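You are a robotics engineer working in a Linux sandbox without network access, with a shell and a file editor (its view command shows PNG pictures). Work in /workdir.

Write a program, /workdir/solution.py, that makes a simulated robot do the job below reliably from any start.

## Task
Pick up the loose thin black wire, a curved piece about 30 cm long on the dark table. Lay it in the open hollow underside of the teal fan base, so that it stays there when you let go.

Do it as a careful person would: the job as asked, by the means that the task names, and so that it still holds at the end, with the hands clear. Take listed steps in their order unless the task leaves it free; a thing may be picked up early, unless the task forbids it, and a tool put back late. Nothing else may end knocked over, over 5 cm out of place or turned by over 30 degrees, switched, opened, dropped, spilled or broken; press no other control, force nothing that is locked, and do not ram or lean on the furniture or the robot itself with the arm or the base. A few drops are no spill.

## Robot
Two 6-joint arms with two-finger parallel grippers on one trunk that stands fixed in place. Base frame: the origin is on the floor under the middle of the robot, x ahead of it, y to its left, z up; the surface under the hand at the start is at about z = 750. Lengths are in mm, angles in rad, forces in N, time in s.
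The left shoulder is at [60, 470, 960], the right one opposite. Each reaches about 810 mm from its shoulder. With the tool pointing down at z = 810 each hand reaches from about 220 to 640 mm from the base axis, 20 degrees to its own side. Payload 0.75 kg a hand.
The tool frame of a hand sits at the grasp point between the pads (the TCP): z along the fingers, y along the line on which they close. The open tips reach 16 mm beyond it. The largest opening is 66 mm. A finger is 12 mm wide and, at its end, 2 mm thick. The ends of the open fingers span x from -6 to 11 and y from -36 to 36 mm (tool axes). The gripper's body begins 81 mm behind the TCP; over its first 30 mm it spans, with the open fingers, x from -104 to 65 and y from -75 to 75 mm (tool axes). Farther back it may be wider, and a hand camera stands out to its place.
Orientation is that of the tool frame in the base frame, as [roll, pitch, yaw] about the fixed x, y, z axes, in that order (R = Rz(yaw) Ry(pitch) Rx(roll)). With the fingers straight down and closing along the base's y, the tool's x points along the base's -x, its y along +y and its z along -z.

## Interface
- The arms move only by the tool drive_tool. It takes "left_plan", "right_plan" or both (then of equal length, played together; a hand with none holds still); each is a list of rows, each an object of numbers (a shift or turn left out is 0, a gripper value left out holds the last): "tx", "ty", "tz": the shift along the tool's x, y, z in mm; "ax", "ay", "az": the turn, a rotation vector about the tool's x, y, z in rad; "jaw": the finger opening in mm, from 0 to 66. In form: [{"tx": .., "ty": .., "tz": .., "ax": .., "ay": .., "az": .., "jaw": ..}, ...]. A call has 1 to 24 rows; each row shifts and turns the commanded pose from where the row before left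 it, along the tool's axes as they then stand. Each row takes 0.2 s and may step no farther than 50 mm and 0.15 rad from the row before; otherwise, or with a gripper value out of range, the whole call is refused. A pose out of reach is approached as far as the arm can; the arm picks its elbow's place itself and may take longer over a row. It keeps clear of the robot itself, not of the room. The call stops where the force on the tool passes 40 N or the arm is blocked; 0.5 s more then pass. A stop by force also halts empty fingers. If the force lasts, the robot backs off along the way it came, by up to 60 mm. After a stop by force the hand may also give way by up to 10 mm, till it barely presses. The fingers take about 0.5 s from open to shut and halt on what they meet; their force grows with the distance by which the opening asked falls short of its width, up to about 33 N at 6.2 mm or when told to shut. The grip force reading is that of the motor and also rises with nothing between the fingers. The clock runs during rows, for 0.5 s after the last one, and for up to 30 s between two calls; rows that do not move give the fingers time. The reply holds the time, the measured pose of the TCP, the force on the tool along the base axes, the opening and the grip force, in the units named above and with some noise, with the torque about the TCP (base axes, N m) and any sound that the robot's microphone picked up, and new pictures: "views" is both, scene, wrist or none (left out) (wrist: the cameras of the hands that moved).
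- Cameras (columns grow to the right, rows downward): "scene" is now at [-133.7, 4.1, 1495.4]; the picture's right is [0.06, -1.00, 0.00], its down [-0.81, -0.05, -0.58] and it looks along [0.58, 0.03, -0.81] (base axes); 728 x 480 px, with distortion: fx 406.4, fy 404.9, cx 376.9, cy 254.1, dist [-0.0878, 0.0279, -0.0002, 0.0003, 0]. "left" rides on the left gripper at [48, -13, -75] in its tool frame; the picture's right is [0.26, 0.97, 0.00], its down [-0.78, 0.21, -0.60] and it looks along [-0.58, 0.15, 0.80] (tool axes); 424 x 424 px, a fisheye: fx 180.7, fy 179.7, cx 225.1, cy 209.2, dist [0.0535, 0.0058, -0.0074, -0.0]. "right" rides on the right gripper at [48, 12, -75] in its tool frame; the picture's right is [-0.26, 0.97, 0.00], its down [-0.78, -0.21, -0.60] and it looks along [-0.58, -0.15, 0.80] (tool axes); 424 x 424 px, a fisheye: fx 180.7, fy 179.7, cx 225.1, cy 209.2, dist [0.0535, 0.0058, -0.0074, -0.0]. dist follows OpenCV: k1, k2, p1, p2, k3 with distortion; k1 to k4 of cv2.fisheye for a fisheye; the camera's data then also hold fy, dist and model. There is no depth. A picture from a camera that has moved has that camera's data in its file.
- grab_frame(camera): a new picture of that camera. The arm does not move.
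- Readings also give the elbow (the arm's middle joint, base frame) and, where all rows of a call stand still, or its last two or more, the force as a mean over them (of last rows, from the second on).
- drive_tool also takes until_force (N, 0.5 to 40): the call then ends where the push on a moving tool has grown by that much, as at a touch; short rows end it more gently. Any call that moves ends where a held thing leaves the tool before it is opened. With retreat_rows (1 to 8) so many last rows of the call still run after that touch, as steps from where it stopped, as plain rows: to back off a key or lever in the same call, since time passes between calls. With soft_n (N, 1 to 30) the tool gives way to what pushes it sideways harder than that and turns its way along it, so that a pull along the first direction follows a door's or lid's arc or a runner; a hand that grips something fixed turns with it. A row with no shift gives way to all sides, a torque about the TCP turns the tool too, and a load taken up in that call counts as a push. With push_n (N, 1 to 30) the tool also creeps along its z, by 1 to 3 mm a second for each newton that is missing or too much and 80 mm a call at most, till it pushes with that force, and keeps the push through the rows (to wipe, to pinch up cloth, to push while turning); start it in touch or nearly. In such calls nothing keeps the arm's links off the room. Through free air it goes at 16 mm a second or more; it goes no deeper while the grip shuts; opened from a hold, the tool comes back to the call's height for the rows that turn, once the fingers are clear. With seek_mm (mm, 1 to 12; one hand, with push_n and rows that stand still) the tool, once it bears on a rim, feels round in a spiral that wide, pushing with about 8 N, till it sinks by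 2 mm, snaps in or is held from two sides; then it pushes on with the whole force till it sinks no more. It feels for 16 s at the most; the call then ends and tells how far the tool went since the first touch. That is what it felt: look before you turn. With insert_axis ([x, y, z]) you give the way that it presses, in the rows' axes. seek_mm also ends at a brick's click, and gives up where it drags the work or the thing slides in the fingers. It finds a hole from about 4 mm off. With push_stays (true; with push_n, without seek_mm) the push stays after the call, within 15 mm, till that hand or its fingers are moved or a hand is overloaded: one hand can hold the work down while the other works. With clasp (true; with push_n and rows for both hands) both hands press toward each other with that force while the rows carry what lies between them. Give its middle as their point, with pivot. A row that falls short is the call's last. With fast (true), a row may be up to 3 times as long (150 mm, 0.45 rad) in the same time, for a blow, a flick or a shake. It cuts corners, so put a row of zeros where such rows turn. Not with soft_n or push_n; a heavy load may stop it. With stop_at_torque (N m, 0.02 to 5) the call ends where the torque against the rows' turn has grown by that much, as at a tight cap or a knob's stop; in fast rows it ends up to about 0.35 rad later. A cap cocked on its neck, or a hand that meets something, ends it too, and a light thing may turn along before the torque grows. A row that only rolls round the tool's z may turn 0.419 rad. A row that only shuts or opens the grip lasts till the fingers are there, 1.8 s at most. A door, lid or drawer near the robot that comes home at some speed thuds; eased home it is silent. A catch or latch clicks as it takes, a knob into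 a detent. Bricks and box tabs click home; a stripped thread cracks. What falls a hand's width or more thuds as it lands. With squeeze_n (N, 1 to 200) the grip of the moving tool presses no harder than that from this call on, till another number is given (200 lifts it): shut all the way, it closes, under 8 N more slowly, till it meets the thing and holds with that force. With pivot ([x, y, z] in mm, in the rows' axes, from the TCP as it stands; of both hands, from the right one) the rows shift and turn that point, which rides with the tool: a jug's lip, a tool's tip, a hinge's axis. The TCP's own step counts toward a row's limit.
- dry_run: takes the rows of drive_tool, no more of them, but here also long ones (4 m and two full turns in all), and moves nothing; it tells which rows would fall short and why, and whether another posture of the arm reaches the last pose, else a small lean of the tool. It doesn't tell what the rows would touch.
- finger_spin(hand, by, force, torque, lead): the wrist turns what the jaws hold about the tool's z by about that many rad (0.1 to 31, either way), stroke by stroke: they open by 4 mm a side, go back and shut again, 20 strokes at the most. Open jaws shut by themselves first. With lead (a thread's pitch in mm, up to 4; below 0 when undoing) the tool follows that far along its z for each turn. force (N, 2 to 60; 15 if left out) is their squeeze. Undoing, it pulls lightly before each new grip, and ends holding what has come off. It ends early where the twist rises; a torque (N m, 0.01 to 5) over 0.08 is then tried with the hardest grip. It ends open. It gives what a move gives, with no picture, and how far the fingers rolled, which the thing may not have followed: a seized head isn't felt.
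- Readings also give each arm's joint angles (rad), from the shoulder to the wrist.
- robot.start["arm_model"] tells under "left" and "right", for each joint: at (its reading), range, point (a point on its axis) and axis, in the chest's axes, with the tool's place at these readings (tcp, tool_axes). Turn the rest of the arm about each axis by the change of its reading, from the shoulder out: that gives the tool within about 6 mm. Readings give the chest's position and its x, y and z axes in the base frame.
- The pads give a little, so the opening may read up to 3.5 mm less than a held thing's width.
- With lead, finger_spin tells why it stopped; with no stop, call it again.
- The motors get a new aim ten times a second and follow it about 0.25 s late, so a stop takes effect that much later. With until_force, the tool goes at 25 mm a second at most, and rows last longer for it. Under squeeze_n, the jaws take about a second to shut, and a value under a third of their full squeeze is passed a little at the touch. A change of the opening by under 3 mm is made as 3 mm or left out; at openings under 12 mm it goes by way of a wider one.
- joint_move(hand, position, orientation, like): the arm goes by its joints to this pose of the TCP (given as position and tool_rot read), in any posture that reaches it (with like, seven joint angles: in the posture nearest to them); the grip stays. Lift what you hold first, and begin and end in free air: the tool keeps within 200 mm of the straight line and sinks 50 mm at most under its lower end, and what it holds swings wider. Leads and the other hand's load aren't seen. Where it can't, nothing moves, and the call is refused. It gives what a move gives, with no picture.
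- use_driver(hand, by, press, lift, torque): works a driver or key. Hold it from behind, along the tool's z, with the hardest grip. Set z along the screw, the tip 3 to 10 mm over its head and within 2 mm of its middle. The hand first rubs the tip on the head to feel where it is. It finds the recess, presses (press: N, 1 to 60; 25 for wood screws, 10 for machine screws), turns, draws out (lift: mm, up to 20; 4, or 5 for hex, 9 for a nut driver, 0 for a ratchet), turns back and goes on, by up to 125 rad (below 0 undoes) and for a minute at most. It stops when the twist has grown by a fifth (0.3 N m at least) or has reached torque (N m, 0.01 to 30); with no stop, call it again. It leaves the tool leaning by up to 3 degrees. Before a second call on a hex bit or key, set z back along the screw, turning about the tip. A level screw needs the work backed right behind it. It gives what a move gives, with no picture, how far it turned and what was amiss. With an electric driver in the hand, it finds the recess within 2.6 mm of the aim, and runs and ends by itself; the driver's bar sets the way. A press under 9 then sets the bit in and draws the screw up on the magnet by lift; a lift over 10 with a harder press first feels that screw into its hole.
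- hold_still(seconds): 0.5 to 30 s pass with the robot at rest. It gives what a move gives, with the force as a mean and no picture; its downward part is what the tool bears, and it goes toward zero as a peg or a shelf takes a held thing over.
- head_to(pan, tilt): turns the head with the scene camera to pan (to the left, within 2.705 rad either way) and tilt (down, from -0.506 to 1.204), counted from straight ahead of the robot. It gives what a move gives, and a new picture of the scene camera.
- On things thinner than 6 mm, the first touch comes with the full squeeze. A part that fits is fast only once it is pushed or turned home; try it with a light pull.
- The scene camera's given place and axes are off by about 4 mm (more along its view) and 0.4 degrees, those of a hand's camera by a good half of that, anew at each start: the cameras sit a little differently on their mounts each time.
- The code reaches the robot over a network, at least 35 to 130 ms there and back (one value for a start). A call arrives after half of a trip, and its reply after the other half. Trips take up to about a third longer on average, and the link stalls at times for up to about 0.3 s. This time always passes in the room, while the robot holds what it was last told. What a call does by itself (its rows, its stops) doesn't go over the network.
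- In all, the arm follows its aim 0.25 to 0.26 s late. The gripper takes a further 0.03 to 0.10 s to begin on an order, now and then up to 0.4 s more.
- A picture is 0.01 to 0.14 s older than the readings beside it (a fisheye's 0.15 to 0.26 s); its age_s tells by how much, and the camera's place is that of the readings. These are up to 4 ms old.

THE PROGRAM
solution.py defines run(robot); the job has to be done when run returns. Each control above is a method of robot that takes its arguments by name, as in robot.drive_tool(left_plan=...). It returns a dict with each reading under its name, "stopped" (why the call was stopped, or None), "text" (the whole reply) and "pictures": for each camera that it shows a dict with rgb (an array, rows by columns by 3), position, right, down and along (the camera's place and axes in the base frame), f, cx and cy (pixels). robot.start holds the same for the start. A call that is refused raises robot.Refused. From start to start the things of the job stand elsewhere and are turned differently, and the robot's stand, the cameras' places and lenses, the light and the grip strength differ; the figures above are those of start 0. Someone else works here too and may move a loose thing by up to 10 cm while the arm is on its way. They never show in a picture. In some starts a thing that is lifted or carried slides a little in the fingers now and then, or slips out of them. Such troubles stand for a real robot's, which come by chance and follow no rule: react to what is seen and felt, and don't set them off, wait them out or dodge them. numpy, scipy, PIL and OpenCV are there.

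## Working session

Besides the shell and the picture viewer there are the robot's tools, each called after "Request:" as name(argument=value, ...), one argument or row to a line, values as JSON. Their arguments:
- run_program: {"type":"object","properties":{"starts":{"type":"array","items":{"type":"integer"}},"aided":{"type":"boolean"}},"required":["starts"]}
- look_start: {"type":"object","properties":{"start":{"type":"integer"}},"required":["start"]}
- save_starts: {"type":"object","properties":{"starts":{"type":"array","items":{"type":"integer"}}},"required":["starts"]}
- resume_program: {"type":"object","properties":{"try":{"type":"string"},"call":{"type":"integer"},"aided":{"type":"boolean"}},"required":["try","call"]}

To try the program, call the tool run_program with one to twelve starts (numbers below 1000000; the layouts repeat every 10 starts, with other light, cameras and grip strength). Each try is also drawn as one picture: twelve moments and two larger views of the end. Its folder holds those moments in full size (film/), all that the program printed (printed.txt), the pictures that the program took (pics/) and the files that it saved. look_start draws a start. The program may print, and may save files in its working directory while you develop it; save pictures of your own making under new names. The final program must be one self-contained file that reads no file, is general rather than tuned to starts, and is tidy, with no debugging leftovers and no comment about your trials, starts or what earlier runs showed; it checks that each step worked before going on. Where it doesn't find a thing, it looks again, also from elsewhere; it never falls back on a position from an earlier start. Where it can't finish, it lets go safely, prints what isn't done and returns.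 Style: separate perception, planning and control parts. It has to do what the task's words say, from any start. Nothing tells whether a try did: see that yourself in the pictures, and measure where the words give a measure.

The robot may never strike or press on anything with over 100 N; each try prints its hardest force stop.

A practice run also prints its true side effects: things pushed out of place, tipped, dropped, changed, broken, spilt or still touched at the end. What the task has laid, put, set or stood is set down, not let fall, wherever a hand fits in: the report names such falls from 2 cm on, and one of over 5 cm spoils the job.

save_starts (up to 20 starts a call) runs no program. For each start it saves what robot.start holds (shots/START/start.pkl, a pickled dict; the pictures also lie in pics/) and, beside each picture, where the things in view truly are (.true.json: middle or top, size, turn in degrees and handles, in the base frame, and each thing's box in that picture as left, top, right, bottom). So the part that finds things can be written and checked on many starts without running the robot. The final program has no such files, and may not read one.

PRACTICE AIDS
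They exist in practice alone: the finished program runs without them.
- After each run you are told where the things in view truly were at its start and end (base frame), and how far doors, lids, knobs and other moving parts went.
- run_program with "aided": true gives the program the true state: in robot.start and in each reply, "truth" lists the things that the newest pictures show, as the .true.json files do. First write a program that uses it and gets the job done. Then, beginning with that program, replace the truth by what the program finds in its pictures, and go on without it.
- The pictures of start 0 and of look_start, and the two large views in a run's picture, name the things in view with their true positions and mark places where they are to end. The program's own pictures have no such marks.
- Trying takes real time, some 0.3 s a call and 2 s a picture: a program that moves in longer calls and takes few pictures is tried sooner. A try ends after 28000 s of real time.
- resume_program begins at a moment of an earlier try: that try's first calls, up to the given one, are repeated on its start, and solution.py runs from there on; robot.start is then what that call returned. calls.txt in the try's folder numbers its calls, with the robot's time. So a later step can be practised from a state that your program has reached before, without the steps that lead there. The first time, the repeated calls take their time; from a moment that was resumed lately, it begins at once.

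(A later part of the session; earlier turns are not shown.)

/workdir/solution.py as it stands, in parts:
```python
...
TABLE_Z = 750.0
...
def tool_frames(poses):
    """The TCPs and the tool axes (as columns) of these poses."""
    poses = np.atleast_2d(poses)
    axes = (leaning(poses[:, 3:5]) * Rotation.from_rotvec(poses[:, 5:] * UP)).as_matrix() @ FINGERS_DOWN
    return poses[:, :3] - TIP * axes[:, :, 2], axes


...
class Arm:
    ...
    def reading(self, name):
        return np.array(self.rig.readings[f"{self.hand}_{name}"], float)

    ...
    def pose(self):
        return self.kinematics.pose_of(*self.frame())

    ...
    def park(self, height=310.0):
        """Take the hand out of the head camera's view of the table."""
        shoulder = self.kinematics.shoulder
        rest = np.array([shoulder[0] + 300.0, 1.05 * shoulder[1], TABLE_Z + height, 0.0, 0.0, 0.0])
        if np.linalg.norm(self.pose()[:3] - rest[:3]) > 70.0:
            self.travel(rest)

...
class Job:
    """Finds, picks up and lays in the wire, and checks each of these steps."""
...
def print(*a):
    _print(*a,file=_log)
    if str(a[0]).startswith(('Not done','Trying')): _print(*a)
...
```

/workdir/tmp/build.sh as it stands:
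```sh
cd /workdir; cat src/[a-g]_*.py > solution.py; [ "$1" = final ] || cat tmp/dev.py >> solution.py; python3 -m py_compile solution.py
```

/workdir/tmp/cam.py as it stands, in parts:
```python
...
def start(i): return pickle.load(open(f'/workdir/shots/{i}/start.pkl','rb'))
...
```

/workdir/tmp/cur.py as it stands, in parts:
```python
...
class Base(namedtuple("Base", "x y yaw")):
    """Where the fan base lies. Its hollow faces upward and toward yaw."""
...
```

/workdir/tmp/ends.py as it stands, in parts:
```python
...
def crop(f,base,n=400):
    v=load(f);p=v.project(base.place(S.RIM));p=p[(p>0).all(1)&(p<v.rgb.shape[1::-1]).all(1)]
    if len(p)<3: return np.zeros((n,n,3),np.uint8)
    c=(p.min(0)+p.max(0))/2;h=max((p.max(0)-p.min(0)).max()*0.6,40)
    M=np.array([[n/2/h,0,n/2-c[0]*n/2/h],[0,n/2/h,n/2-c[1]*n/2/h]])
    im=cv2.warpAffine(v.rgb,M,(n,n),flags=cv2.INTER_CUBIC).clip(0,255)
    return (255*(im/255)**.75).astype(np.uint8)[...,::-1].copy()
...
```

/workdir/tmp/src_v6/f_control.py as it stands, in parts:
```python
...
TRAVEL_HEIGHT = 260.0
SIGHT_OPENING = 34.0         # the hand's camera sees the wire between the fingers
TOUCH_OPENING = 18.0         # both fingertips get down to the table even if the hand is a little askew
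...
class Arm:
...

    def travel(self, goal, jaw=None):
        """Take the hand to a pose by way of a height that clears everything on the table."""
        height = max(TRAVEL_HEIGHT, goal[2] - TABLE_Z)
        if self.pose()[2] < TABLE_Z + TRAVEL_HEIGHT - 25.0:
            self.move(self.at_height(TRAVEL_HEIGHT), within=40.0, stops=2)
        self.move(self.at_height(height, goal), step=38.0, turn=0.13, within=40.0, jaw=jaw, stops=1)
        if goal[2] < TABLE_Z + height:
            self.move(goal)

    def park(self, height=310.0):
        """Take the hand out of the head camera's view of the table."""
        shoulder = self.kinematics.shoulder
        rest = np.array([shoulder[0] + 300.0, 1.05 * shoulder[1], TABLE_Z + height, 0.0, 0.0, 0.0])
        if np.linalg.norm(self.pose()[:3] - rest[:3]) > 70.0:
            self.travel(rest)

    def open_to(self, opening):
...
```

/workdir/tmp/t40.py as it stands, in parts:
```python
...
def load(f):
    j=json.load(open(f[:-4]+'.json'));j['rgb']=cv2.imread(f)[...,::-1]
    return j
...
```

```bash
cd /workdir; export OMP_NUM_THREADS=1 OPENBLAS_NUM_THREADS=1; for s in 7 17 27 37 57 67 77 87 97 107 117 127; do echo $s $(grep GRIP runs/039_start$s/log.txt | sed 's/np.float64//g' | grep -o "] ((\?[0-9]*\.[0-9].*{" | sed 's/\.[0-9]*//' ) $(grep "TRUE look" runs/039_start$s/log.txt | tail -2 | head -1 | grep -o "local.*base"); done; python3 - <<'EOF'
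import sys,glob,os,cv2,numpy as np
sys.path.insert(0,'tmp');import ends as E
base=E.S.Base(428,46,np.radians(83));t=[]
for s in (7,17,27,37,57,67,77,87,97,107,117,127):
    f=sorted(glob.glob(f'runs/039_start{s}/pics/*_left.png'))[-1]
    im=E.crop(f,base,330);cv2.putText(im,f'{s} {os.path.basename(f)[:-4]}',(4,16),0,.55,(0,255,255),1);t.append(im)
cv2.imwrite('tmp/m.png',np.vstack([np.hstack(t[i:i+4]) for i in range(0,12,4)]))
EOF
```

```text
7 ] ((249), -1) { local [56, -16, 47] [[52, -73, 48], [84, -5, 22], [68, 52, 37], [-15, -23, 70]] 73.0 base
17 ] ((278), -1) { local [60, -13, 48] [[49, -73, 49], [80, -43, 28], [69, 49, 37], [-1, 23, 51]] 76.0 base
27 ] ((248), 1) { local [75, 15, 40] [[71, -52, 36], [121, 40, 11], [51, 64, 52], [54, -8, 55]] 59.0 base
37 ] ((285), -1) { local [61, -10, 47] [[55, -63, 56], [84, -32, 24], [69, 45, 37], [-2, -5, 73]] 74.0 base
57 ] ((272), 1) { local [88, -4, 31] [[96, -48, 14], [135, -39, 11], [95, 40, 15], [60, 19, 45]] 68.0 base
67 ] ((279), -1) { local [72, -10, 35] [[61, -58, 44], [101, -1, 16], [69, 49, 37], [34, 13, 67]] 67.0 base
77 ] ((243), -1) { local [67, -14, 49] [[61, -66, 59], [82, -35, 25], [72, 45, 37], [17, -2, 48]] 75.0 base
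87 ] ((267), -1) { local [70, -11, 37] [[51, -57, 52], [81, -42, 27], [69, 49, 37], [30, 9, 70]] 70.0 base
97 ] ((266), 1) { local [89, -1, 31] [[100, -50, 11], [131, -29, 10], [94, 41, 15], [62, 20, 43]] 71.0 base
107 ] ((216), -1) { local [66, -24, 60] [[70, -67, 54], [74, 22, 51], [60, 35, 53], [45, -62, 70]] 75.0 base
117 ] ((243), -1) { local [61, -13, 46] [[57, -62, 52], [83, -33, 24], [69, 44, 36], [-2, -7, 82]] 82.0 base
127 ] ((278), -1) { local [63, -14, 43] [[61, -61, 44], [81, 28, 25], [68, 52, 37], [18, -24, 78]] 78.0 base
```

View /workdir/tmp/m.png

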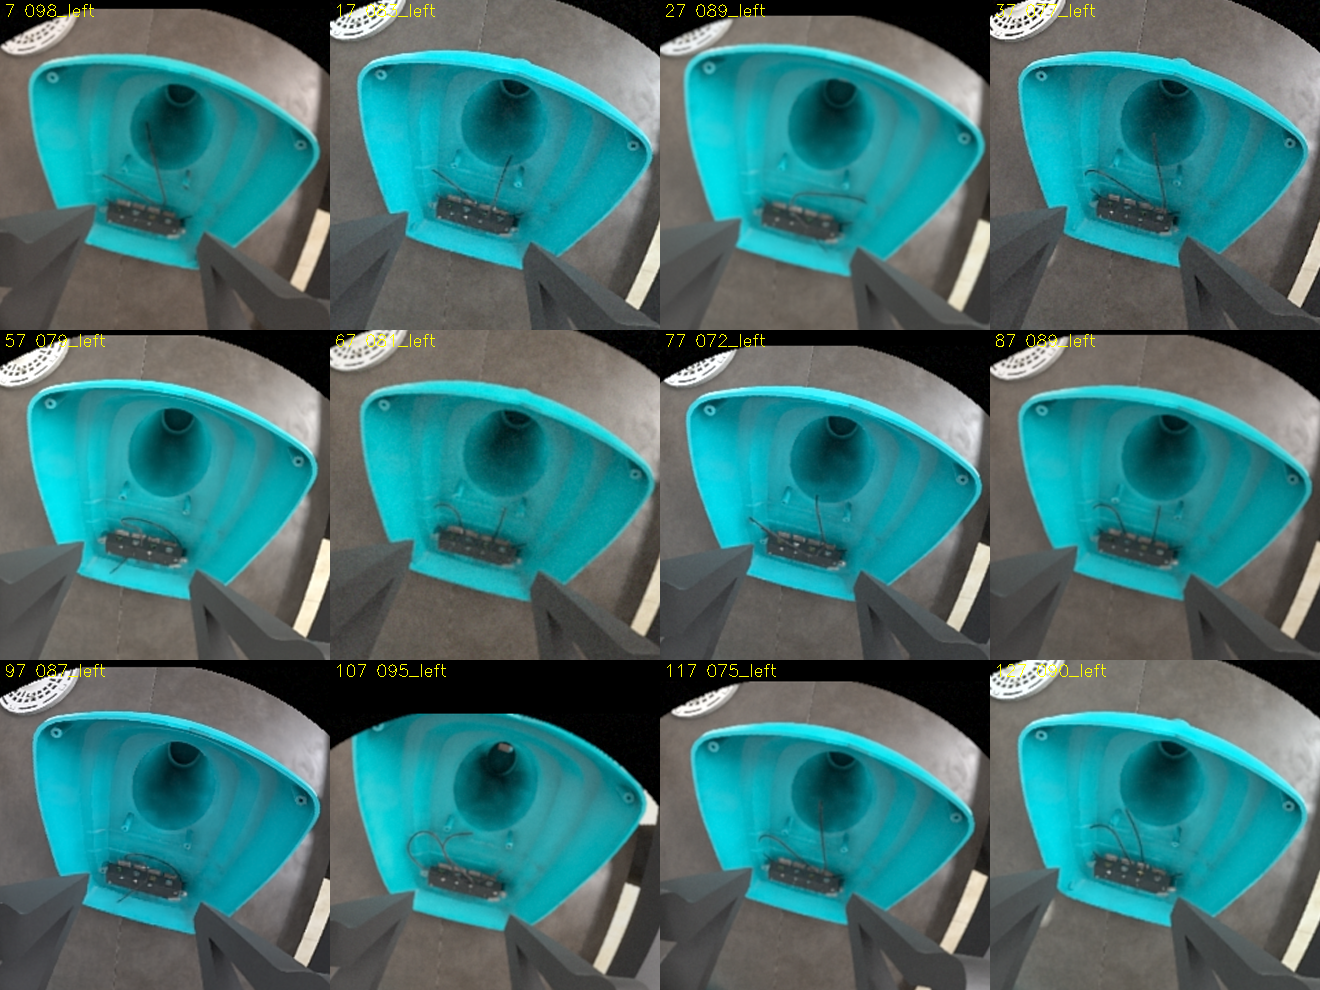

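```bash
cd /workdir; sh tmp/build.sh final; cp solution.py tmp/final_v4.py; cp -r src tmp/src_v7; awk 'length>120' solution.py; python3 - <<'EOF'
import ast,re
src=open('/workdir/solution.py').read();t=ast.parse(src)
names=set()
for n in ast.walk(t):
    if isinstance(n,(ast.FunctionDef,ast.ClassDef)): names.add(n.name)
for n in t.body:
    if isinstance(n,ast.Assign):
        for x in ast.walk(n.targets[0]):
            if isinstance(x,ast.Name): names.add(x.id)
    if isinstance(n,(ast.Import,ast.ImportFrom)):
        for a in n.names: names.add(a.asname or a.name)
print([n for n in names if len(re.findall(r'\b'+n+r'\b',src))<2])
EOF
```

```text
[]
```

Request:
run_program(
  starts=[130,131,132,133,134,135,136,137,138,139],
)

```text
start 130: the program ran to its end; ended at 103 s after 72 calls; force stops 0; side effects: none; picture: runs/040_start130/film.png
truly, at the start (base frame, mm): black wire middle [250.0, 233.0, 751.0]; fan base middle [562.0, 151.0, 785.0], turned -7.0 degrees
truly, at the end (base frame, mm): black wire middle [648.0, 123.0, 779.0]; fan base middle [562.0, 151.0, 785.0], turned -7.0 degrees; pliers middle [321.0, 642.0, 758.0], turned 0.0 degrees; insulating tape middle [490.0, 610.0, 759.0], turned -90.0 degrees; yellow screwdriver middle [574.0, -418.0, 758.0], turned -51.0 degrees; capacitor middle [619.0, -442.0, 761.0], turned -14.0 degrees; paint brush middle [560.0, 705.0, 757.0], turned 7.0 degrees
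truly, parts that move: high key slides from 0 (shut) to 6 (open) mm: -0 at the start, -0 to -0 on the way, -0 at the end; off key slides from 0 (shut) to 6 (open) mm: -0 at the start, -0 to -0 on the way, -0 at the end; low key slides from 0 (shut) to 6 (open) mm: -0 at the start, -0 to -0 on the way, -0 at the end; medium key slides from 0 (shut) to 6 (open) mm: -0 at the start, -0 to -0 on the way, -0 at the end

start 131: the program ran to its end; ended at 94 s after 65 calls; force stops 0; side effects: none; picture: runs/040_start131/film.png
truly, at the start (base frame, mm): black wire middle [300.0, 183.0, 751.0]; fan base middle [535.0, 103.0, 785.0], turned 172.0 degrees; speed switch middle [449.0, 119.0, 789.0], turned 172.0 degrees
truly, at the end (base frame, mm): black wire middle [451.0, 123.0, 779.0]; fan base middle [535.0, 103.0, 785.0], turned 172.0 degrees; pliers middle [371.0, 592.0, 758.0], turned 0.0 degrees; insulating tape middle [540.0, 560.0, 759.0], turned -90.0 degrees; yellow screwdriver middle [624.0, -468.0, 758.0], turned -51.0 degrees; paint brush middle [610.0, 655.0, 757.0], turned 7.0 degrees; capacitor middle [669.0, -492.0, 761.0], turned -14.0 degrees
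truly, parts that move: low key slides from 0 (shut) to 6 (open) mm: -0 at the start, -0 to -0 on the way, -0 at the end; medium key slides from 0 (shut) to 6 (open) mm: -0 at the start, -0 to -0 on the way, -0 at the end; off key slides from 0 (shut) to 6 (open) mm: -0 at the start, -0 to -0 on the way, -0 at the end; high key slides from 0 (shut) to 6 (open) mm: -0 at the start, -0 to -0 on the way, -0 at the end

start 132: the program ran to its end; ended at 113 s after 77 calls; force stops 0; side effects: none; picture: runs/040_start132/film.png
truly, at the start (base frame, mm): black wire middle [300.0, 233.0, 751.0]; fan base middle [474.0, 188.0, 785.0], turned -176.0 degrees; speed switch middle [387.0, 186.0, 789.0], turned -176.0 degrees; pliers middle [371.0, 642.0, 758.0], turned 0.0 degrees
truly, at the end (base frame, mm): black wire middle [401.0, 199.0, 799.0]; fan base middle [474.0, 188.0, 785.0], turned -176.0 degrees; pliers middle [371.0, 642.0, 758.0], turned 0.0 degrees; insulating tape middle [540.0, 610.0, 759.0], turned -90.0 degrees; yellow screwdriver middle [624.0, -418.0, 758.0], turned -51.0 degrees; high key middle [398.0, 215.0, 770.0], slid to -0.0 (shut 0.0, open 6.0); speed switch middle [387.0, 186.0, 789.0], turned -176.0 degrees; medium key middle [400.0, 196.0, 770.0], slid to -0.0 (shut 0.0, open 6.0); low key middle [401.0, 178.0, 770.0], slid to -0.0 (shut 0.0, open 6.0); capacitor middle [669.0, -442.0, 761.0], turned -14.0 degrees
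truly, parts that move: low key slides from 0 (shut) to 6 (open) mm: -0 at the start, -0 to -0 on the way, -0 at the end; medium key slides from 0 (shut) to 6 (open) mm: -0 at the start, -0 to -0 on the way, -0 at the end; off key slides from 0 (shut) to 6 (open) mm: -0 at the start, -0 to -0 on the way, -0 at the end; high key slides from 0 (shut) to 6 (open) mm: -0 at the start, -0 to -0 on the way, -0 at the end

start 133: the program ran to its end; ended at 114 s after 75 calls; force stops 0; side effects: none; picture: runs/040_start133/film.png
truly, at the start (base frame, mm): black wire middle [300.0, 183.0, 751.0]; fan base middle [547.0, 140.0, 785.0], turned -176.0 degrees; speed switch middle [460.0, 138.0, 789.0], turned -176.0 degrees; pliers middle [371.0, 592.0, 758.0], turned 0.0 degrees; insulating tape middle [540.0, 560.0, 759.0], turned -90.0 degrees
truly, at the end (base frame, mm): black wire middle [456.0, 140.0, 777.0]; fan base middle [547.0, 140.0, 785.0], turned -176.0 degrees; pliers middle [371.0, 592.0, 758.0], turned 0.0 degrees; insulating tape middle [540.0, 560.0, 759.0], turned -90.0 degrees; yellow screwdriver middle [624.0, -468.0, 758.0], turned -51.0 degrees; paint brush middle [610.0, 655.0, 757.0], turned 7.0 degrees; capacitor middle [669.0, -492.0, 761.0], turned -14.0 degrees
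truly, parts that move: medium key slides from 0 (shut) to 6 (open) mm: -0 at the start, -0 to -0 on the way, -0 at the end; low key slides from 0 (shut) to 6 (open) mm: -0 at the start, -0 to -0 on the way, -0 at the end; high key slides from 0 (shut) to 6 (open) mm: -0 at the start, -0 to -0 on the way, -0 at the end; off key slides from 0 (shut) to 6 (open) mm: -0 at the start, -0 to -0 on the way, -0 at the end

start 134: the program ran to its end; ended at 121 s after 80 calls; force stops 0; side effects: none; picture: runs/040_start134/film.png
truly, at the start (base frame, mm): black wire middle [250.0, 233.0, 751.0]; fan base middle [544.0, 145.0, 785.0], turned -11.0 degrees; pliers middle [321.0, 642.0, 758.0], turned 0.0 degrees; insulating tape middle [490.0, 610.0, 759.0], turned -90.0 degrees; high key middle [609.0, 99.0, 770.0], slid to -0.0 (shut 0.0, open 6.0); front cover middle [628.0, -94.0, 765.0], turned -74.0 degrees
truly, at the end (base frame, mm): black wire middle [634.0, 103.0, 783.0]; fan base middle [544.0, 145.0, 785.0], turned -11.0 degrees; pliers middle [321.0, 642.0, 758.0], turned 0.0 degrees; insulating tape middle [490.0, 610.0, 759.0], turned -90.0 degrees; yellow screwdriver middle [574.0, -418.0, 758.0], turned -51.0 degrees; capacitor middle [619.0, -442.0, 761.0], turned -14.0 degrees; paint brush middle [560.0, 705.0, 757.0], turned 7.0 degrees
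truly, parts that move: high key slides from 0 (shut) to 6 (open) mm: -0 at the start, -0 to -0 on the way, -0 at the end; low key slides from 0 (shut) to 6 (open) mm: -0 at the start, -0 to -0 on the way, -0 at the end; off key slides from 0 (shut) to 6 (open) mm: -0 at the start, -0 to -0 on the way, -0 at the end; medium key slides from 0 (shut) to 6 (open) mm: -0 at the start, -0 to -0 on the way, -0 at the end

start 135: the program ran to its end; ended at 38 s after 43 calls; force stops 0; side effects: none; picture: runs/040_start135/film.png
truly, at the start (base frame, mm): black wire middle [250.0, 233.0, 751.0]; fan base middle [481.0, 188.0, 785.0], turned 166.0 degrees; speed switch middle [397.0, 212.0, 789.0], turned 166.0 degrees; pliers middle [321.0, 642.0, 758.0], turned 0.0 degrees; insulating tape middle [490.0, 610.0, 759.0], turned -90.0 degrees
truly, at the end (base frame, mm): black wire middle [250.0, 233.0, 751.0]; fan base middle [481.0, 188.0, 785.0], turned 166.0 degrees; swing knob middle [616.0, -185.0, 758.0], turned -95.0 degrees; pliers middle [321.0, 642.0, 758.0], turned 0.0 degrees; insulating tape middle [490.0, 610.0, 759.0], turned -90.0 degrees; front cover middle [628.0, -94.0, 765.0], turned -74.0 degrees; crank wheel middle [729.0, -262.0, 785.0], turned to 0.0 degrees (shut 0.0, open 360.0); wing bolt middle [690.0, -184.0, 755.0], turned -16.0 degrees; white motor lead middle [700.0, -334.0, 762.0]; yellow screwdriver middle [574.0, -418.0, 758.0], turned -51.0 degrees; high key middle [417.0, 236.0, 770.0], slid to -0.0 (shut 0.0, open 6.0); yellow motor lead middle [698.0, -333.0, 758.0]; speed switch middle [397.0, 212.0, 789.0], turned 166.0 degrees; tilt joint middle [724.0, -133.0, 762.0], turned 89.0 degrees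; fan motor middle [733.0, -303.0, 789.0], turned -90.0 degrees; medium key middle [412.0, 218.0, 770.0], slid to -0.0 (shut 0.0, open 6.0)
truly, parts that move: crank wheel turns from 0 (shut) to 360 (open) degrees: 0 at the start, 0 to 0 on the way, 0 at the end; high key slides from 0 (shut) to 6 (open) mm: -0 at the start, -0 to -0 on the way, -0 at the end; medium key slides from 0 (shut) to 6 (open) mm: -0 at the start, -0 to -0 on the way, -0 at the end
Trying again: the right hand did not reach its goal.
Trying again: the right hand did not reach its goal.
Trying again: the right hand did not reach its goal.
Trying again: the right hand did not reach its goal.
Trying again: the right hand did not reach its goal.
Trying again: the right hand did not reach its goal.
Trying again: the right hand did not reach its goal.
Not done: the wire is not known to lie in the fan base, because the right hand did not reach its goal.

start 136: the program ran to its end; ended at 100 s after 74 calls; force stops 0; side effects: none; picture: runs/040_start136/film.png
truly, at the start (base frame, mm): black wire middle [250.0, 183.0, 751.0]; fan base middle [476.0, 138.0, 785.0], turned -7.0 degrees; yellow screwdriver middle [574.0, -468.0, 758.0], turned -51.0 degrees; pliers middle [321.0, 592.0, 758.0], turned 0.0 degrees; capacitor middle [619.0, -492.0, 761.0], turned -14.0 degrees; insulating tape middle [490.0, 560.0, 759.0], turned -90.0 degrees; swing knob middle [616.0, -235.0, 758.0], turned -95.0 degrees; guard nut middle [703.0, -575.0, 757.0], turned -90.0 degrees; crank wheel middle [729.0, -312.0, 785.0], turned to 0.0 degrees (shut 0.0, open 360.0); motor shaft middle [770.0, -464.0, 789.0], turned to -0.1 degrees (shut 0.0, open 360.0)
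truly, at the end (base frame, mm): black wire middle [563.0, 105.0, 777.0]; fan base middle [476.0, 138.0, 785.0], turned -7.0 degrees; yellow screwdriver middle [574.0, -468.0, 758.0], turned -51.0 degrees; pliers middle [321.0, 592.0, 758.0], turned 0.0 degrees; insulating tape middle [490.0, 560.0, 759.0], turned -90.0 degrees; capacitor middle [619.0, -492.0, 761.0], turned -14.0 degrees; paint brush middle [560.0, 655.0, 757.0], turned 7.0 degrees; swing knob middle [616.0, -235.0, 758.0], turned -95.0 degrees; guard nut middle [703.0, -575.0, 757.0], turned -90.0 degrees; crank wheel middle [729.0, -312.0, 785.0], turned to 0.0 degrees (shut 0.0, open 360.0); motor shaft middle [770.0, -464.0, 789.0], turned to -0.1 degrees (shut 0.0, open 360.0)
truly, parts that move: crank wheel turns from 0 (shut) to 360 (open) degrees: 0 at the start, 0 to 0 on the way, 0 at the end; motor shaft turns from 0 (shut) to 360 (open) degrees: -0.1 at the start, -0.1 to -0.1 on the way, -0.1 at the end; high key slides from 0 (shut) to 6 (open) mm: -0 at the start, -0 to -0 on the way, -0 at the end; low key slides from 0 (shut) to 6 (open) mm: -0 at the start, -0 to -0 on the way, -0 at the end; off key slides from 0 (shut) to 6 (open) mm: -0 at the start, -0 to -0 on the way, -0 at the end; medium key slides from 0 (shut) to 6 (open) mm: -0 at the start, -0 to -0 on the way, -0 at the end

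start 137: the program ran to its end; ended at 104 s after 81 calls; force stops 0; side effects: none; picture: runs/040_start137/film.png
truly, at the start (base frame, mm): black wire middle [250.0, 183.0, 751.0]; fan base middle [428.0, 46.0, 785.0], turned 83.0 degrees; speed switch middle [442.0, 132.0, 789.0], turned 83.0 degrees
truly, at the end (base frame, mm): black wire middle [462.0, 128.0, 781.0]; fan base middle [428.0, 46.0, 785.0], turned 83.0 degrees; pliers middle [321.0, 592.0, 758.0], turned 0.0 degrees; insulating tape middle [490.0, 560.0, 759.0], turned -90.0 degrees; yellow screwdriver middle [574.0, -468.0, 758.0], turned -51.0 degrees; capacitor middle [619.0, -492.0, 761.0], turned -14.0 degrees; paint brush middle [560.0, 655.0, 757.0], turned 7.0 degrees
truly, parts that move: off key slides from 0 (shut) to 6 (open) mm: -0 at the start, -0 to -0 on the way, -0 at the end

start 138: the program ran to its end; ended at 95 s after 69 calls; force stops 0; side effects: none; picture: runs/040_start138/film.png
truly, at the start (base frame, mm): black wire middle [250.0, 283.0, 751.0]; fan base middle [473.0, 180.0, 785.0], turned -89.0 degrees; yellow screwdriver middle [574.0, -368.0, 758.0], turned -51.0 degrees; capacitor middle [619.0, -392.0, 761.0], turned -14.0 degrees; guard nut middle [703.0, -475.0, 757.0], turned -90.0 degrees; rear guard middle [704.0, -637.0, 815.0], turned -90.0 degrees; pliers middle [321.0, 692.0, 758.0], turned 0.0 degrees; bottom plate middle [721.0, -592.0, 798.0], turned -83.0 degrees; front guard middle [704.0, -637.0, 786.0], turned -90.0 degrees; insulating tape middle [490.0, 660.0, 759.0], turned -90.0 degrees
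truly, at the end (base frame, mm): black wire middle [489.0, 114.0, 793.0]; fan base middle [473.0, 180.0, 785.0], turned -89.0 degrees; yellow screwdriver middle [574.0, -368.0, 758.0], turned -51.0 degrees; capacitor middle [619.0, -392.0, 761.0], turned -14.0 degrees; pliers middle [321.0, 692.0, 758.0], turned 0.0 degrees; insulating tape middle [490.0, 660.0, 759.0], turned -90.0 degrees; guard nut middle [703.0, -475.0, 757.0], turned -90.0 degrees; rear guard middle [704.0, -637.0, 815.0], turned -90.0 degrees; bottom plate middle [721.0, -592.0, 798.0], turned -83.0 degrees; front guard middle [704.0, -637.0, 786.0], turned -90.0 degrees
truly, parts that move: high key slides from 0 (shut) to 6 (open) mm: -0 at the start, -0 to -0 on the way, -0 at the end; medium key slides from 0 (shut) to 6 (open) mm: -0 at the start, -0 to -0 on the way, -0 at the end; off key slides from 0 (shut) to 6 (open) mm: -0 at the start, -0 to -0 on the way, -0 at the end; low key slides from 0 (shut) to 6 (open) mm: -0 at the start, -0 to -0 on the way, -0 at the end

start 139: the program ran to its end; ended at 98 s after 67 calls; force stops 0; side effects: none; picture: runs/040_start139/film.png
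truly, at the start (base frame, mm): black wire middle [250.0, 283.0, 751.0]; fan base middle [516.0, 193.0, 785.0], turned 3.0 degrees; front cover middle [628.0, -44.0, 765.0], turned -74.0 degrees; speed switch middle [603.0, 193.0, 789.0], turned 3.0 degrees; pliers middle [321.0, 692.0, 758.0], turned 0.0 degrees; swing knob middle [616.0, -135.0, 758.0], turned -95.0 degrees
truly, at the end (base frame, mm): black wire middle [602.0, 177.0, 783.0]; fan base middle [516.0, 193.0, 785.0], turned 3.0 degrees; pliers middle [321.0, 692.0, 758.0], turned 0.0 degrees; insulating tape middle [490.0, 660.0, 759.0], turned -90.0 degrees; yellow screwdriver middle [574.0, -368.0, 758.0], turned -51.0 degrees; capacitor middle [619.0, -392.0, 761.0], turned -14.0 degrees
truly, parts that move: off key slides from 0 (shut) to 6 (open) mm: -0 at the start, -0 to -0 on the way, -0 at the end; low key slides from 0 (shut) to 6 (open) mm: -0 at the start, -0 to -0 on the way, -0 at the end; medium key slides from 0 (shut) to 6 (open) mm: -0 at the start, -0 to -0 on the way, -0 at the end; high key slides from 0 (shut) to 6 (open) mm: -0 at the start, -0 to -0 on the way, -0 at the end
```

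```bash
cd /workdir; head -14 runs/040_start135/calls.txt; ls runs/040_start135 runs/040_start135/pics; cat runs/040_start135/pics/000_right.json; echo; cat runs/040_start135/pics/000_left.json
```

```text
1 1.5 s drive_tool
2 5.6 s drive_tool
3 6.4 s drive_tool
4 7.2 s drive_tool
5 8.0 s drive_tool
6 8.8 s drive_tool
7 9.6 s drive_tool
8 10.4 s drive_tool
9 11.2 s drive_tool
10 12.0 s drive_tool
11 12.8 s drive_tool
12 13.6 s drive_tool
13 14.4 s drive_tool
14 15.2 s drive_tool
runs/040_start135:
calls.txt
film
film.png
pics
printed.txt
solution.py

runs/040_start135/pics:
000_left.json
000_left.png
000_right.json
000_right.png
000_scene.json
000_scene.png
{"position": [240.7, 28.4, 1112.2], "right": [0.2536, 0.9673, -0.0083], "down": [0.7787, -0.199, 0.5951], "along": [0.574, -0.1573, -0.8036], "f": 180.7, "cx": 225.1, "cy": 209.2, "fy": 179.7, "dist": [0.0535, 0.0058, -0.0074, -0.0], "model": "fisheye", "age_s": 0.208}
{"position": [271.6, 337.1, 1143.6], "right": [-0.2545, 0.9671, 0.0052], "down": [0.7819, 0.2027, 0.5895], "along": [0.5691, 0.154, -0.8077], "f": 180.7, "cx": 225.1, "cy": 209.2, "fy": 179.7, "dist": [0.0535, 0.0058, -0.0074, -0.0], "model": "fisheye", "age_s": 0.216}
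```

View /workdir/runs/040_start135/film.png

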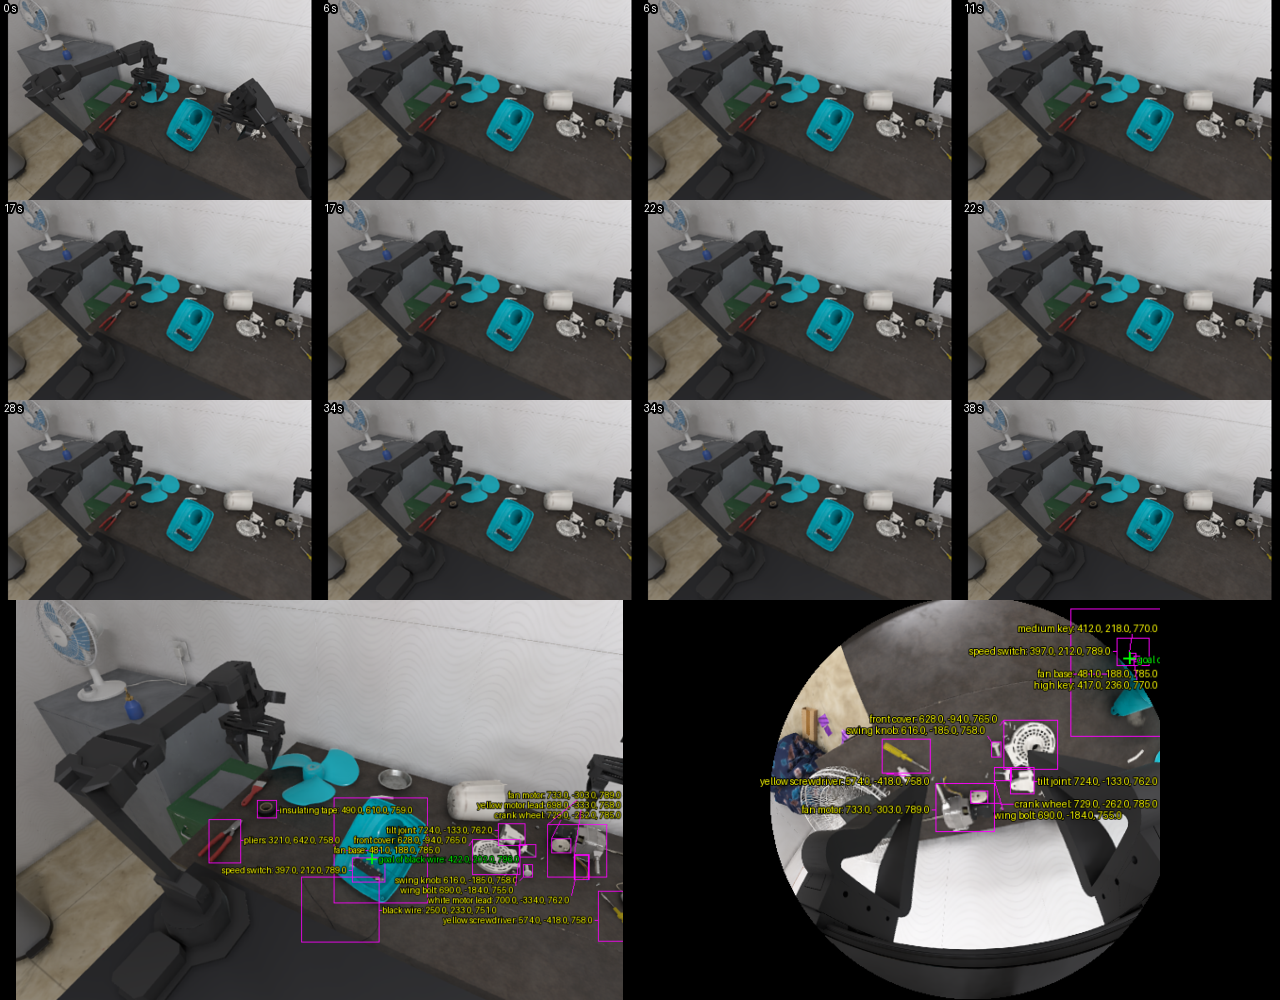

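Request:
save_starts(
  starts=[135],
)

```text
shots/135: start.pkl, pics/000_scene.true.json, pics/000_right.true.json, pics/000_left.true.json
```

```bash
cd /workdir; export OMP_NUM_THREADS=1 OPENBLAS_NUM_THREADS=1; python3 - <<'EOF'
import pickle,glob,numpy as np
st=pickle.load(open('shots/135/start.pkl','rb'))
for k,v in st.items():
    if k.startswith('right') or 'allow' in k: print(k,v)
print(st['arm_model']['right']['range'])
for f in sorted(glob.glob('shots/*/start.pkl'),key=lambda f:int(f.split('/')[1])):
    s=pickle.load(open(f,'rb'))
    j=np.array([s['right_joint angles'],s['left_joint angles']])
    if abs(j[:,0]).max()>1.0 or abs(j[:,4]).max()>0.3: print(f.split('/')[1],s['right_position'],s['right_joint angles'],s['left_position'],s['left_joint angles'])
print(len(glob.glob('shots/*/start.pkl')))
EOF
cat src/[a-g]_*.py > solution.py; cat >> solution.py <<'EOF'


def run(robot):
    job = Job(robot)
    arm = job.rig.arms["right"]
    _drive = arm.drive
    def drive(rows, **o):
        r = _drive(rows, **o)
        print(len(rows), arm.pose().round(2), arm.reading("joint angles"), r, [l for l in job.rig.readings["text"].split("\n") if "short" in l])
        return r
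    arm.drive = drive
    print(arm.pose().round(2))
    with suppress(Setback):
        arm.park()
EOF
```

```text
right_position [289.5, 15.8, 1036.8]
right_tool_rot [-3.135, -0.003, -3.14]
right_ft_force [0.3, -0.1, 1.0]
right_ft_torque [0.04, -0.04, -0.02]
right_width 65.9
right_grip_force 0.0
right_joint angles [1.129, 0.908, 0.0, 0.182, 0.0, 2.059, 1.126]
right_elbow [177.0, -222.9, 1098.0]
[[-3.05433, 3.05433], [-1.81514, 1.22173], [0.0, 0.0], [0.03491, 3.10669], [-3.05433, 3.05433], [-1.8326, 2.19911], [-3.05433, 3.05433]]
1 [287.8, -33.0, 1036.2] [1.091, 0.511, 0.0, 0.915, 0.0, 1.73, 1.087] [391.2, 317.2, 1066.3] [0.433, 0.024, 0.0, 1.52, 0.0, 1.607, 0.429]
3 [289.9, 10.1, 1036.5] [1.124, 0.791, 0.0, 0.414, 0.0, 1.951, 1.122] [303.5, 288.5, 1158.4] [0.641, -0.129, 0.0, 1.386, 0.0, 1.895, 0.639]
4 [289.7, 13.5, 1035.9] [1.127, 0.845, 0.0, 0.311, 0.0, 2.0, 1.124] [364.4, 468.1, 1124.3] [0.005, -0.157, 0.0, 1.531, 0.002, 1.775, 0.005]
6 [290.2, -8.0, 1036.2] [1.108, 0.646, 0.0, 0.681, 0.0, 1.829, 1.107] [367.3, 460.2, 1138.7] [0.03, -0.136, 0.0, 1.461, 0.002, 1.826, 0.028]
11 [289.3, -15.7, 1035.9] [1.103, 0.599, 0.0, 0.764, 0.0, 1.792, 1.1] [312.0, 279.4, 1151.6] [0.648, -0.096, 0.0, 1.372, 0.0, 1.876, 0.646]
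13 [289.0, -18.1, 1036.7] [1.101, 0.583, 0.0, 0.789, 0.0, 1.782, 1.1] [393.1, 407.5, 1081.7] [0.187, -0.061, 0.0, 1.571, 0.0, 1.641, 0.183]
14 [290.1, -10.2, 1036.5] [1.107, 0.63, 0.0, 0.709, 0.0, 1.817, 1.105] [351.9, 473.8, 1104.0] [-0.014, -0.208, 0.0, 1.653, 0.0, 1.707, -0.014]
15 [289.7, -0.6, 1036.2] [1.115, 0.691, 0.0, 0.6, 0.0, 1.866, 1.114] [291.3, 378.7, 1101.2] [0.375, -0.351, 0.0, 1.792, 0.002, 1.71, 0.372]
16 [290.2, -2.8, 1036.3] [1.114, 0.677, 0.0, 0.625, 0.0, 1.855, 1.11] [329.5, 363.2, 1153.1] [0.377, -0.182, 0.0, 1.459, 0.002, 1.873, 0.374]
17 [288.4, -27.7, 1037.1] [1.094, 0.536, 0.0, 0.869, 0.0, 1.751, 1.093] [298.2, 294.4, 1165.5] [0.635, -0.147, 0.0, 1.379, 0.0, 1.92, 0.635]
21 [288.4, -27.5, 1036.3] [1.094, 0.538, 0.0, 0.869, 0.0, 1.751, 1.091] [373.9, 390.7, 1119.8] [0.248, -0.094, 0.0, 1.482, 0.0, 1.766, 0.244]
22 [289.3, 15.2, 1035.9] [1.129, 0.866, 0.0, 0.271, 0.002, 2.018, 1.127] [361.3, 411.5, 1152.1] [0.192, -0.126, 0.0, 1.403, -0.002, 1.873, 0.19]
23 [289.3, -8.1, 1036.8] [1.11, 0.642, 0.0, 0.686, 0.0, 1.827, 1.108] [333.9, 369.7, 1073.5] [0.351, -0.218, 0.0, 1.765, 0.0, 1.604, 0.349]
26 [289.9, -15.4, 1036.5] [1.103, 0.602, 0.0, 0.757, 0.0, 1.798, 1.101] [321.7, 337.6, 1061.6] [0.468, -0.213, 0.0, 1.798, 0.0, 1.564, 0.464]
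27 [289.0, -18.2, 1036.6] [1.101, 0.585, 0.0, 0.787, 0.002, 1.784, 1.101] [307.3, 284.6, 1166.4] [0.642, -0.101, 0.0, 1.326, 0.0, 1.927, 0.642]
29 [289.7, 14.5, 1035.3] [1.127, 0.864, 0.0, 0.274, 0.0, 2.018, 1.127] [359.2, 415.3, 1148.7] [0.18, -0.14, 0.0, 1.429, 0.002, 1.859, 0.178]
30 [290.0, 8.0, 1036.1] [1.122, 0.764, 0.0, 0.464, 0.0, 1.927, 1.121] [336.6, 472.8, 1157.1] [-0.01, -0.22, 0.0, 1.482, 0.0, 1.888, -0.009]
36 [290.0, -7.3, 1036.0] [1.11, 0.649, 0.0, 0.675, 0.0, 1.833, 1.108] [344.3, 336.7, 1131.6] [0.438, -0.12, 0.0, 1.468, 0.002, 1.803, 0.435]
37 [287.7, -33.3, 1037.2] [1.091, 0.51, 0.0, 0.913, 0.0, 1.731, 1.089] [341.1, 242.4, 1038.9] [0.681, 0.017, 0.0, 1.621, 0.0, 1.515, 0.679]
135 [289.5, 15.8, 1036.8] [1.129, 0.908, 0.0, 0.182, 0.0, 2.059, 1.126] [318.7, 349.7, 1067.2] [0.435, -0.237, 0.0, 1.805, 0.002, 1.585, 0.431]
41
```

Request:
run_program(
  starts=[135],
  aided=true,
)

```text
start 135: the program ran to its end; ended at 8 s after 6 calls; force stops 0; side effects: none; picture: runs/042_start135/film.png
truly, at the start (base frame, mm): black wire middle [250.0, 233.0, 751.0]; fan base middle [481.0, 188.0, 785.0], turned 166.0 degrees; speed switch middle [397.0, 212.0, 789.0], turned 166.0 degrees; pliers middle [321.0, 642.0, 758.0], turned 0.0 degrees; insulating tape middle [490.0, 610.0, 759.0], turned -90.0 degrees
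truly, at the end (base frame, mm): black wire middle [250.0, 233.0, 751.0]; fan base middle [481.0, 188.0, 785.0], turned 166.0 degrees; speed switch middle [397.0, 212.0, 789.0], turned 166.0 degrees; high key middle [417.0, 236.0, 770.0], slid to -0.0 (shut 0.0, open 6.0); medium key middle [412.0, 218.0, 770.0], slid to -0.0 (shut 0.0, open 6.0); low key middle [408.0, 200.0, 770.0], slid to -0.0 (shut 0.0, open 6.0); swing knob middle [616.0, -185.0, 758.0], turned -95.0 degrees; front cover middle [628.0, -94.0, 765.0], turned -74.0 degrees; crank wheel middle [729.0, -262.0, 785.0], turned to 0.0 degrees (shut 0.0, open 360.0); wing bolt middle [690.0, -184.0, 755.0], turned -16.0 degrees; tilt joint middle [724.0, -133.0, 762.0], turned 89.0 degrees; white motor lead middle [700.0, -334.0, 762.0]; yellow screwdriver middle [574.0, -418.0, 758.0], turned -51.0 degrees; yellow motor lead middle [698.0, -333.0, 758.0]; long screw middle [721.0, -76.0, 753.0], turned 165.0 degrees; fan motor middle [733.0, -303.0, 789.0], turned -90.0 degrees
truly, parts that move: crank wheel turns from 0 (shut) to 360 (open) degrees: 0 at the start, 0 to 0 on the way, 0 at the end; high key slides from 0 (shut) to 6 (open) mm: -0 at the start, -0 to -0 on the way, -0 at the end; medium key slides from 0 (shut) to 6 (open) mm: -0 at the start, -0 to -0 on the way, -0 at the end; low key slides from 0 (shut) to 6 (open) mm: -0 at the start, -0 to -0 on the way, -0 at the end
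[2.8945e+02 1.5690e+01 1.0208e+03 0.0000e+00 1.0000e-02 0.0000e+00]
14 [ 4.9415e+02 -2.0037e+02  1.0702e+03 -0.0000e+00 -2.0000e-02  0.0000e+00] [0.55  0.885 0.    0.035 0.021 2.21  0.562] stopped in row 14 (right hand): the arm was blocked; the commanded pose is now the measured one []
9 [ 4.9425e+02 -2.0037e+02  1.0701e+03 -0.0000e+00 -2.0000e-02  0.0000e+00] [0.55  0.883 0.    0.037 0.021 2.21  0.562] None ['right hand out of reach, approached as far as the arm can: row 1 (row 1: joint 3, 5 at its end (1 is at the shoulder); short by 36.0 mm and 0.0 rad)']
9 [ 4.9423e+02 -2.0039e+02  1.0700e+03 -0.0000e+00 -2.0000e-02  0.0000e+00] [0.55  0.883 0.    0.037 0.021 2.21  0.562] None ['right hand out of reach, approached as far as the arm can: row 1 (row 1: joint 3, 5 at its end (1 is at the shoulder); short by 36.0 mm and 0.0 rad)']
9 [ 4.9423e+02 -2.0029e+02  1.0699e+03 -0.0000e+00 -2.0000e-02  0.0000e+00] [0.55  0.883 0.    0.038 0.021 2.208 0.562] None ['right hand out of reach, approached as far as the arm can: row 1 (row 1: joint 3, 5 at its end (1 is at the shoulder); short by 36.0 mm and 0.0 rad)']
9 [ 4.9423e+02 -2.0029e+02  1.0698e+03 -0.0000e+00 -2.0000e-02  0.0000e+00] [0.55  0.883 0.    0.038 0.021 2.208 0.562] None ['right hand out of reach, approached as far as the arm can: row 1 (row 1: joint 3, 5 at its end (1 is at the shoulder); short by 37.0 mm and 0.0 rad)']
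9 [ 4.9423e+02 -2.0029e+02  1.0697e+03 -0.0000e+00 -2.0000e-02  0.0000e+00] [0.55  0.883 0.    0.038 0.019 2.208 0.562] None ['right hand out of reach, approached as far as the arm can: row 1 (row 1: joint 3, 5 at its end (1 is at the shoulder); short by 34.0 mm and 0.0 rad)']
```

```bash
cd /workdir; python3 - <<'EOF'
p='src/f_control.py';s=open(p).read()
old='''        if np.linalg.norm(self.pose()[:3] - rest[:3]) > 70.0:
            self.travel(rest)
'''
new='''        if self.reading("joint angles")[3] < STRAIGHT_ELBOW and self.is_up():
            self.swing_to(rest)
        if np.linalg.norm(self.pose()[:3] - rest[:3]) > 70.0:
            self.travel(rest)
'''
assert old in s;s=s.replace(old,new)
old='''    def travel(self, goal, jaw=None):
        """Take the hand to a pose by way of a height that clears everything on the table."""
        height = max(TRAVEL_HEIGHT, goal[2] - TABLE_Z)
        if self.pose()[2] < TABLE_Z + TRAVEL_HEIGHT - 25.0:
'''
new='''    def is_up(self):
        return self.pose()[2] > TABLE_Z + TRAVEL_HEIGHT - 25.0

    def swing_to(self, goal):
        """Go to a pose by the joints. A straight move can bend a stretched elbow the wrong way."""
        tcp, axes = tool_frames(goal)
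        with suppress(self.rig.robot.Refused):
            self.rig.call("joint_move", hand=self.hand, position=tcp[0].tolist(), like=BENT_ARM,
                          orientation=Rotation.from_matrix(axes[0]).as_euler("xyz").tolist())

    def travel(self, goal, jaw=None):
        """Take the hand to a pose by way of a height that clears everything on the table."""
        height = max(TRAVEL_HEIGHT, goal[2] - TABLE_Z)
        if not self.is_up():
'''
assert old in s;s=s.replace(old,new)
old='''SIGHT_OPENING = 34.0'''
new='''STRAIGHT_ELBOW = 0.4
BENT_ARM = [0.0, 0.0, 0.0, 1.6, 0.0, 1.6, 0.0]       # joint angles with the hand ahead, pointing down
SIGHT_OPENING = 34.0'''
s=s.replace(old,new,1)
open(p,'w').write(s)
EOF
cat src/[a-g]_*.py > solution.py; cat >> solution.py <<'EOF'


def run(robot):
    job = Job(robot)
    _call = job.rig.call
    def call(control, **a):
        r = _call(control, **a)
        if control == "joint_move" or "right_plan" in a:
            print(control, r["time_s"], job.rig.arms["right"].pose().round(1).tolist(), r["right_joint angles"], r["stopped"], [l for l in r["text"].split("\n") if "short" in l or "sound" in l])
        return r
    job.rig.call = call
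    print(robot.start["right_joint angles"], robot.start["right_position"])
    for arm in job.rig.arms.values():
        arm.park()
EOF
```

```text
(no output)
```

Request:
run_program(
  starts=[135,22,29,4],
  aided=true,
)

```text
start 135: the program ran to its end; ended at 4 s after 2 calls; force stops 0; side effects: none; picture: runs/043_start135/film.png
truly, at the start (base frame, mm): black wire middle [250.0, 233.0, 751.0]; fan base middle [481.0, 188.0, 785.0], turned 166.0 degrees; speed switch middle [397.0, 212.0, 789.0], turned 166.0 degrees; pliers middle [321.0, 642.0, 758.0], turned 0.0 degrees; insulating tape middle [490.0, 610.0, 759.0], turned -90.0 degrees
truly, at the end (base frame, mm): black wire middle [250.0, 233.0, 751.0]; fan base middle [481.0, 188.0, 785.0], turned 166.0 degrees; pliers middle [321.0, 642.0, 758.0], turned 0.0 degrees; insulating tape middle [490.0, 610.0, 759.0], turned -90.0 degrees; yellow screwdriver middle [574.0, -418.0, 758.0], turned -51.0 degrees; speed switch middle [397.0, 212.0, 789.0], turned 166.0 degrees; capacitor middle [619.0, -442.0, 761.0], turned -14.0 degrees; paint brush middle [560.0, 705.0, 757.0], turned 7.0 degrees; capacitor lead middle [679.0, -454.0, 755.0]; capacitor lead middle [678.0, -436.0, 755.0]
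[1.129, 0.908, 0.0, 0.182, 0.0, 2.059, 1.126] [289.5, 15.8, 1036.8]
joint_move 4.0 [363.4, -492.3, 1051.9, 0.0, -0.0, 0.0] [-0.073, -0.161, 0.0, 1.724, 0.0, 1.609, -0.077] None []

start 22: the program ran to its end; ended at 4 s after 2 calls; force stops 0; side effects: none; picture: runs/043_start22/film.png
truly, at the start (base frame, mm): black wire middle [300.0, 233.0, 751.0]; fan base middle [474.0, 188.0, 785.0], turned -176.0 degrees; speed switch middle [387.0, 186.0, 789.0], turned -176.0 degrees
truly, at the end (base frame, mm): black wire middle [300.0, 233.0, 751.0]; fan base middle [474.0, 188.0, 785.0], turned -176.0 degrees; pliers middle [371.0, 642.0, 758.0], turned 0.0 degrees; insulating tape middle [540.0, 610.0, 759.0], turned -90.0 degrees; yellow screwdriver middle [624.0, -418.0, 758.0], turned -51.0 degrees; speed switch middle [387.0, 186.0, 789.0], turned -176.0 degrees; capacitor middle [669.0, -442.0, 761.0], turned -14.0 degrees
[1.129, 0.866, 0.0, 0.271, 0.002, 2.018, 1.127] [289.3, 15.2, 1035.9]
joint_move 3.8 [363.3, -492.0, 1051.1, 0.0, 0.0, 0.0] [-0.072, -0.161, 0.0, 1.726, -0.002, 1.607, -0.075] None []

start 29: the program ran to its end; ended at 4 s after 2 calls; force stops 0; side effects: none; picture: runs/043_start29/film.png
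truly, at the start (base frame, mm): black wire middle [250.0, 283.0, 751.0]; fan base middle [516.0, 193.0, 785.0], turned 3.0 degrees; front cover middle [628.0, -44.0, 765.0], turned -74.0 degrees; swing knob middle [616.0, -135.0, 758.0], turned -95.0 degrees
truly, at the end (base frame, mm): black wire middle [250.0, 283.0, 751.0]; fan base middle [516.0, 193.0, 785.0], turned 3.0 degrees; pliers middle [321.0, 692.0, 758.0], turned 0.0 degrees; yellow screwdriver middle [574.0, -368.0, 758.0], turned -51.0 degrees; insulating tape middle [490.0, 660.0, 759.0], turned -90.0 degrees; capacitor middle [619.0, -392.0, 761.0], turned -14.0 degrees
[1.127, 0.864, 0.0, 0.274, 0.0, 2.018, 1.127] [289.7, 14.5, 1035.3]
joint_move 3.8 [362.4, -492.3, 1052.1, 0.0, -0.0, 0.0] [-0.073, -0.164, 0.0, 1.73, 0.0, 1.607, -0.075] None []

start 4: the program ran to its end; ended at 3 s after 1 calls; force stops 0; side effects: none; picture: runs/043_start4/film.png
truly, at the start (base frame, mm): black wire middle [250.0, 233.0, 751.0]; fan base middle [544.0, 145.0, 785.0], turned -11.0 degrees; pliers middle [321.0, 642.0, 758.0], turned 0.0 degrees; insulating tape middle [490.0, 610.0, 759.0], turned -90.0 degrees; front cover middle [628.0, -94.0, 765.0], turned -74.0 degrees
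truly, at the end (base frame, mm): black wire middle [250.0, 233.0, 751.0]; fan base middle [544.0, 145.0, 785.0], turned -11.0 degrees; yellow screwdriver middle [574.0, -418.0, 758.0], turned -51.0 degrees; capacitor middle [619.0, -442.0, 761.0], turned -14.0 degrees; pliers middle [321.0, 642.0, 758.0], turned 0.0 degrees; insulating tape middle [490.0, 610.0, 759.0], turned -90.0 degrees; capacitor lead middle [678.0, -436.0, 755.0]
[1.127, 0.845, 0.0, 0.311, 0.0, 2.0, 1.124] [289.7, 13.5, 1035.9]
joint_move 2.5 [362.9, -492.1, 1052.0, 0.0, -0.0, 0.0] [-0.075, -0.162, 0.0, 1.728, 0.003, 1.607, -0.077] None []
```

```bash
cd /workdir; export OMP_NUM_THREADS=1 OPENBLAS_NUM_THREADS=1; sh tmp/build.sh final; cp solution.py tmp/final_v5.py; awk 'length>120' solution.py; cat > tmp/ends2.py <<'EOF'
"""One tile a try: the head's view where the hollow faces the robot, else the hand's."""
import sys,glob,os,cv2,numpy as np
sys.path.insert(0,'/workdir/tmp');import ends as E
t=[]
for d in sorted(glob.glob(f'runs/{sys.argv[1]}_start*')):
    s=int(d.split('start')[-1]);b=E.B[s%10];base=E.S.Base(b[0],b[1],np.radians(b[2]))
    f=sorted(glob.glob(d+('/pics/*_scene.png' if np.cos(base.yaw)<0.5 else '/pics/*_left.png')))[-1]
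    im=E.crop(f,base,320);cv2.putText(im,f'{s} {os.path.basename(f)[:-4]}',(4,16),0,.55,(0,255,255),1);t.append(im)
while len(t)%5: t.append(np.zeros_like(t[0]))
cv2.imwrite('tmp/m.png',np.vstack([np.hstack(t[i:i+5]) for i in range(0,len(t),5)]))
EOF
python3 tmp/ends2.py 040
```

```text
(no output)
```

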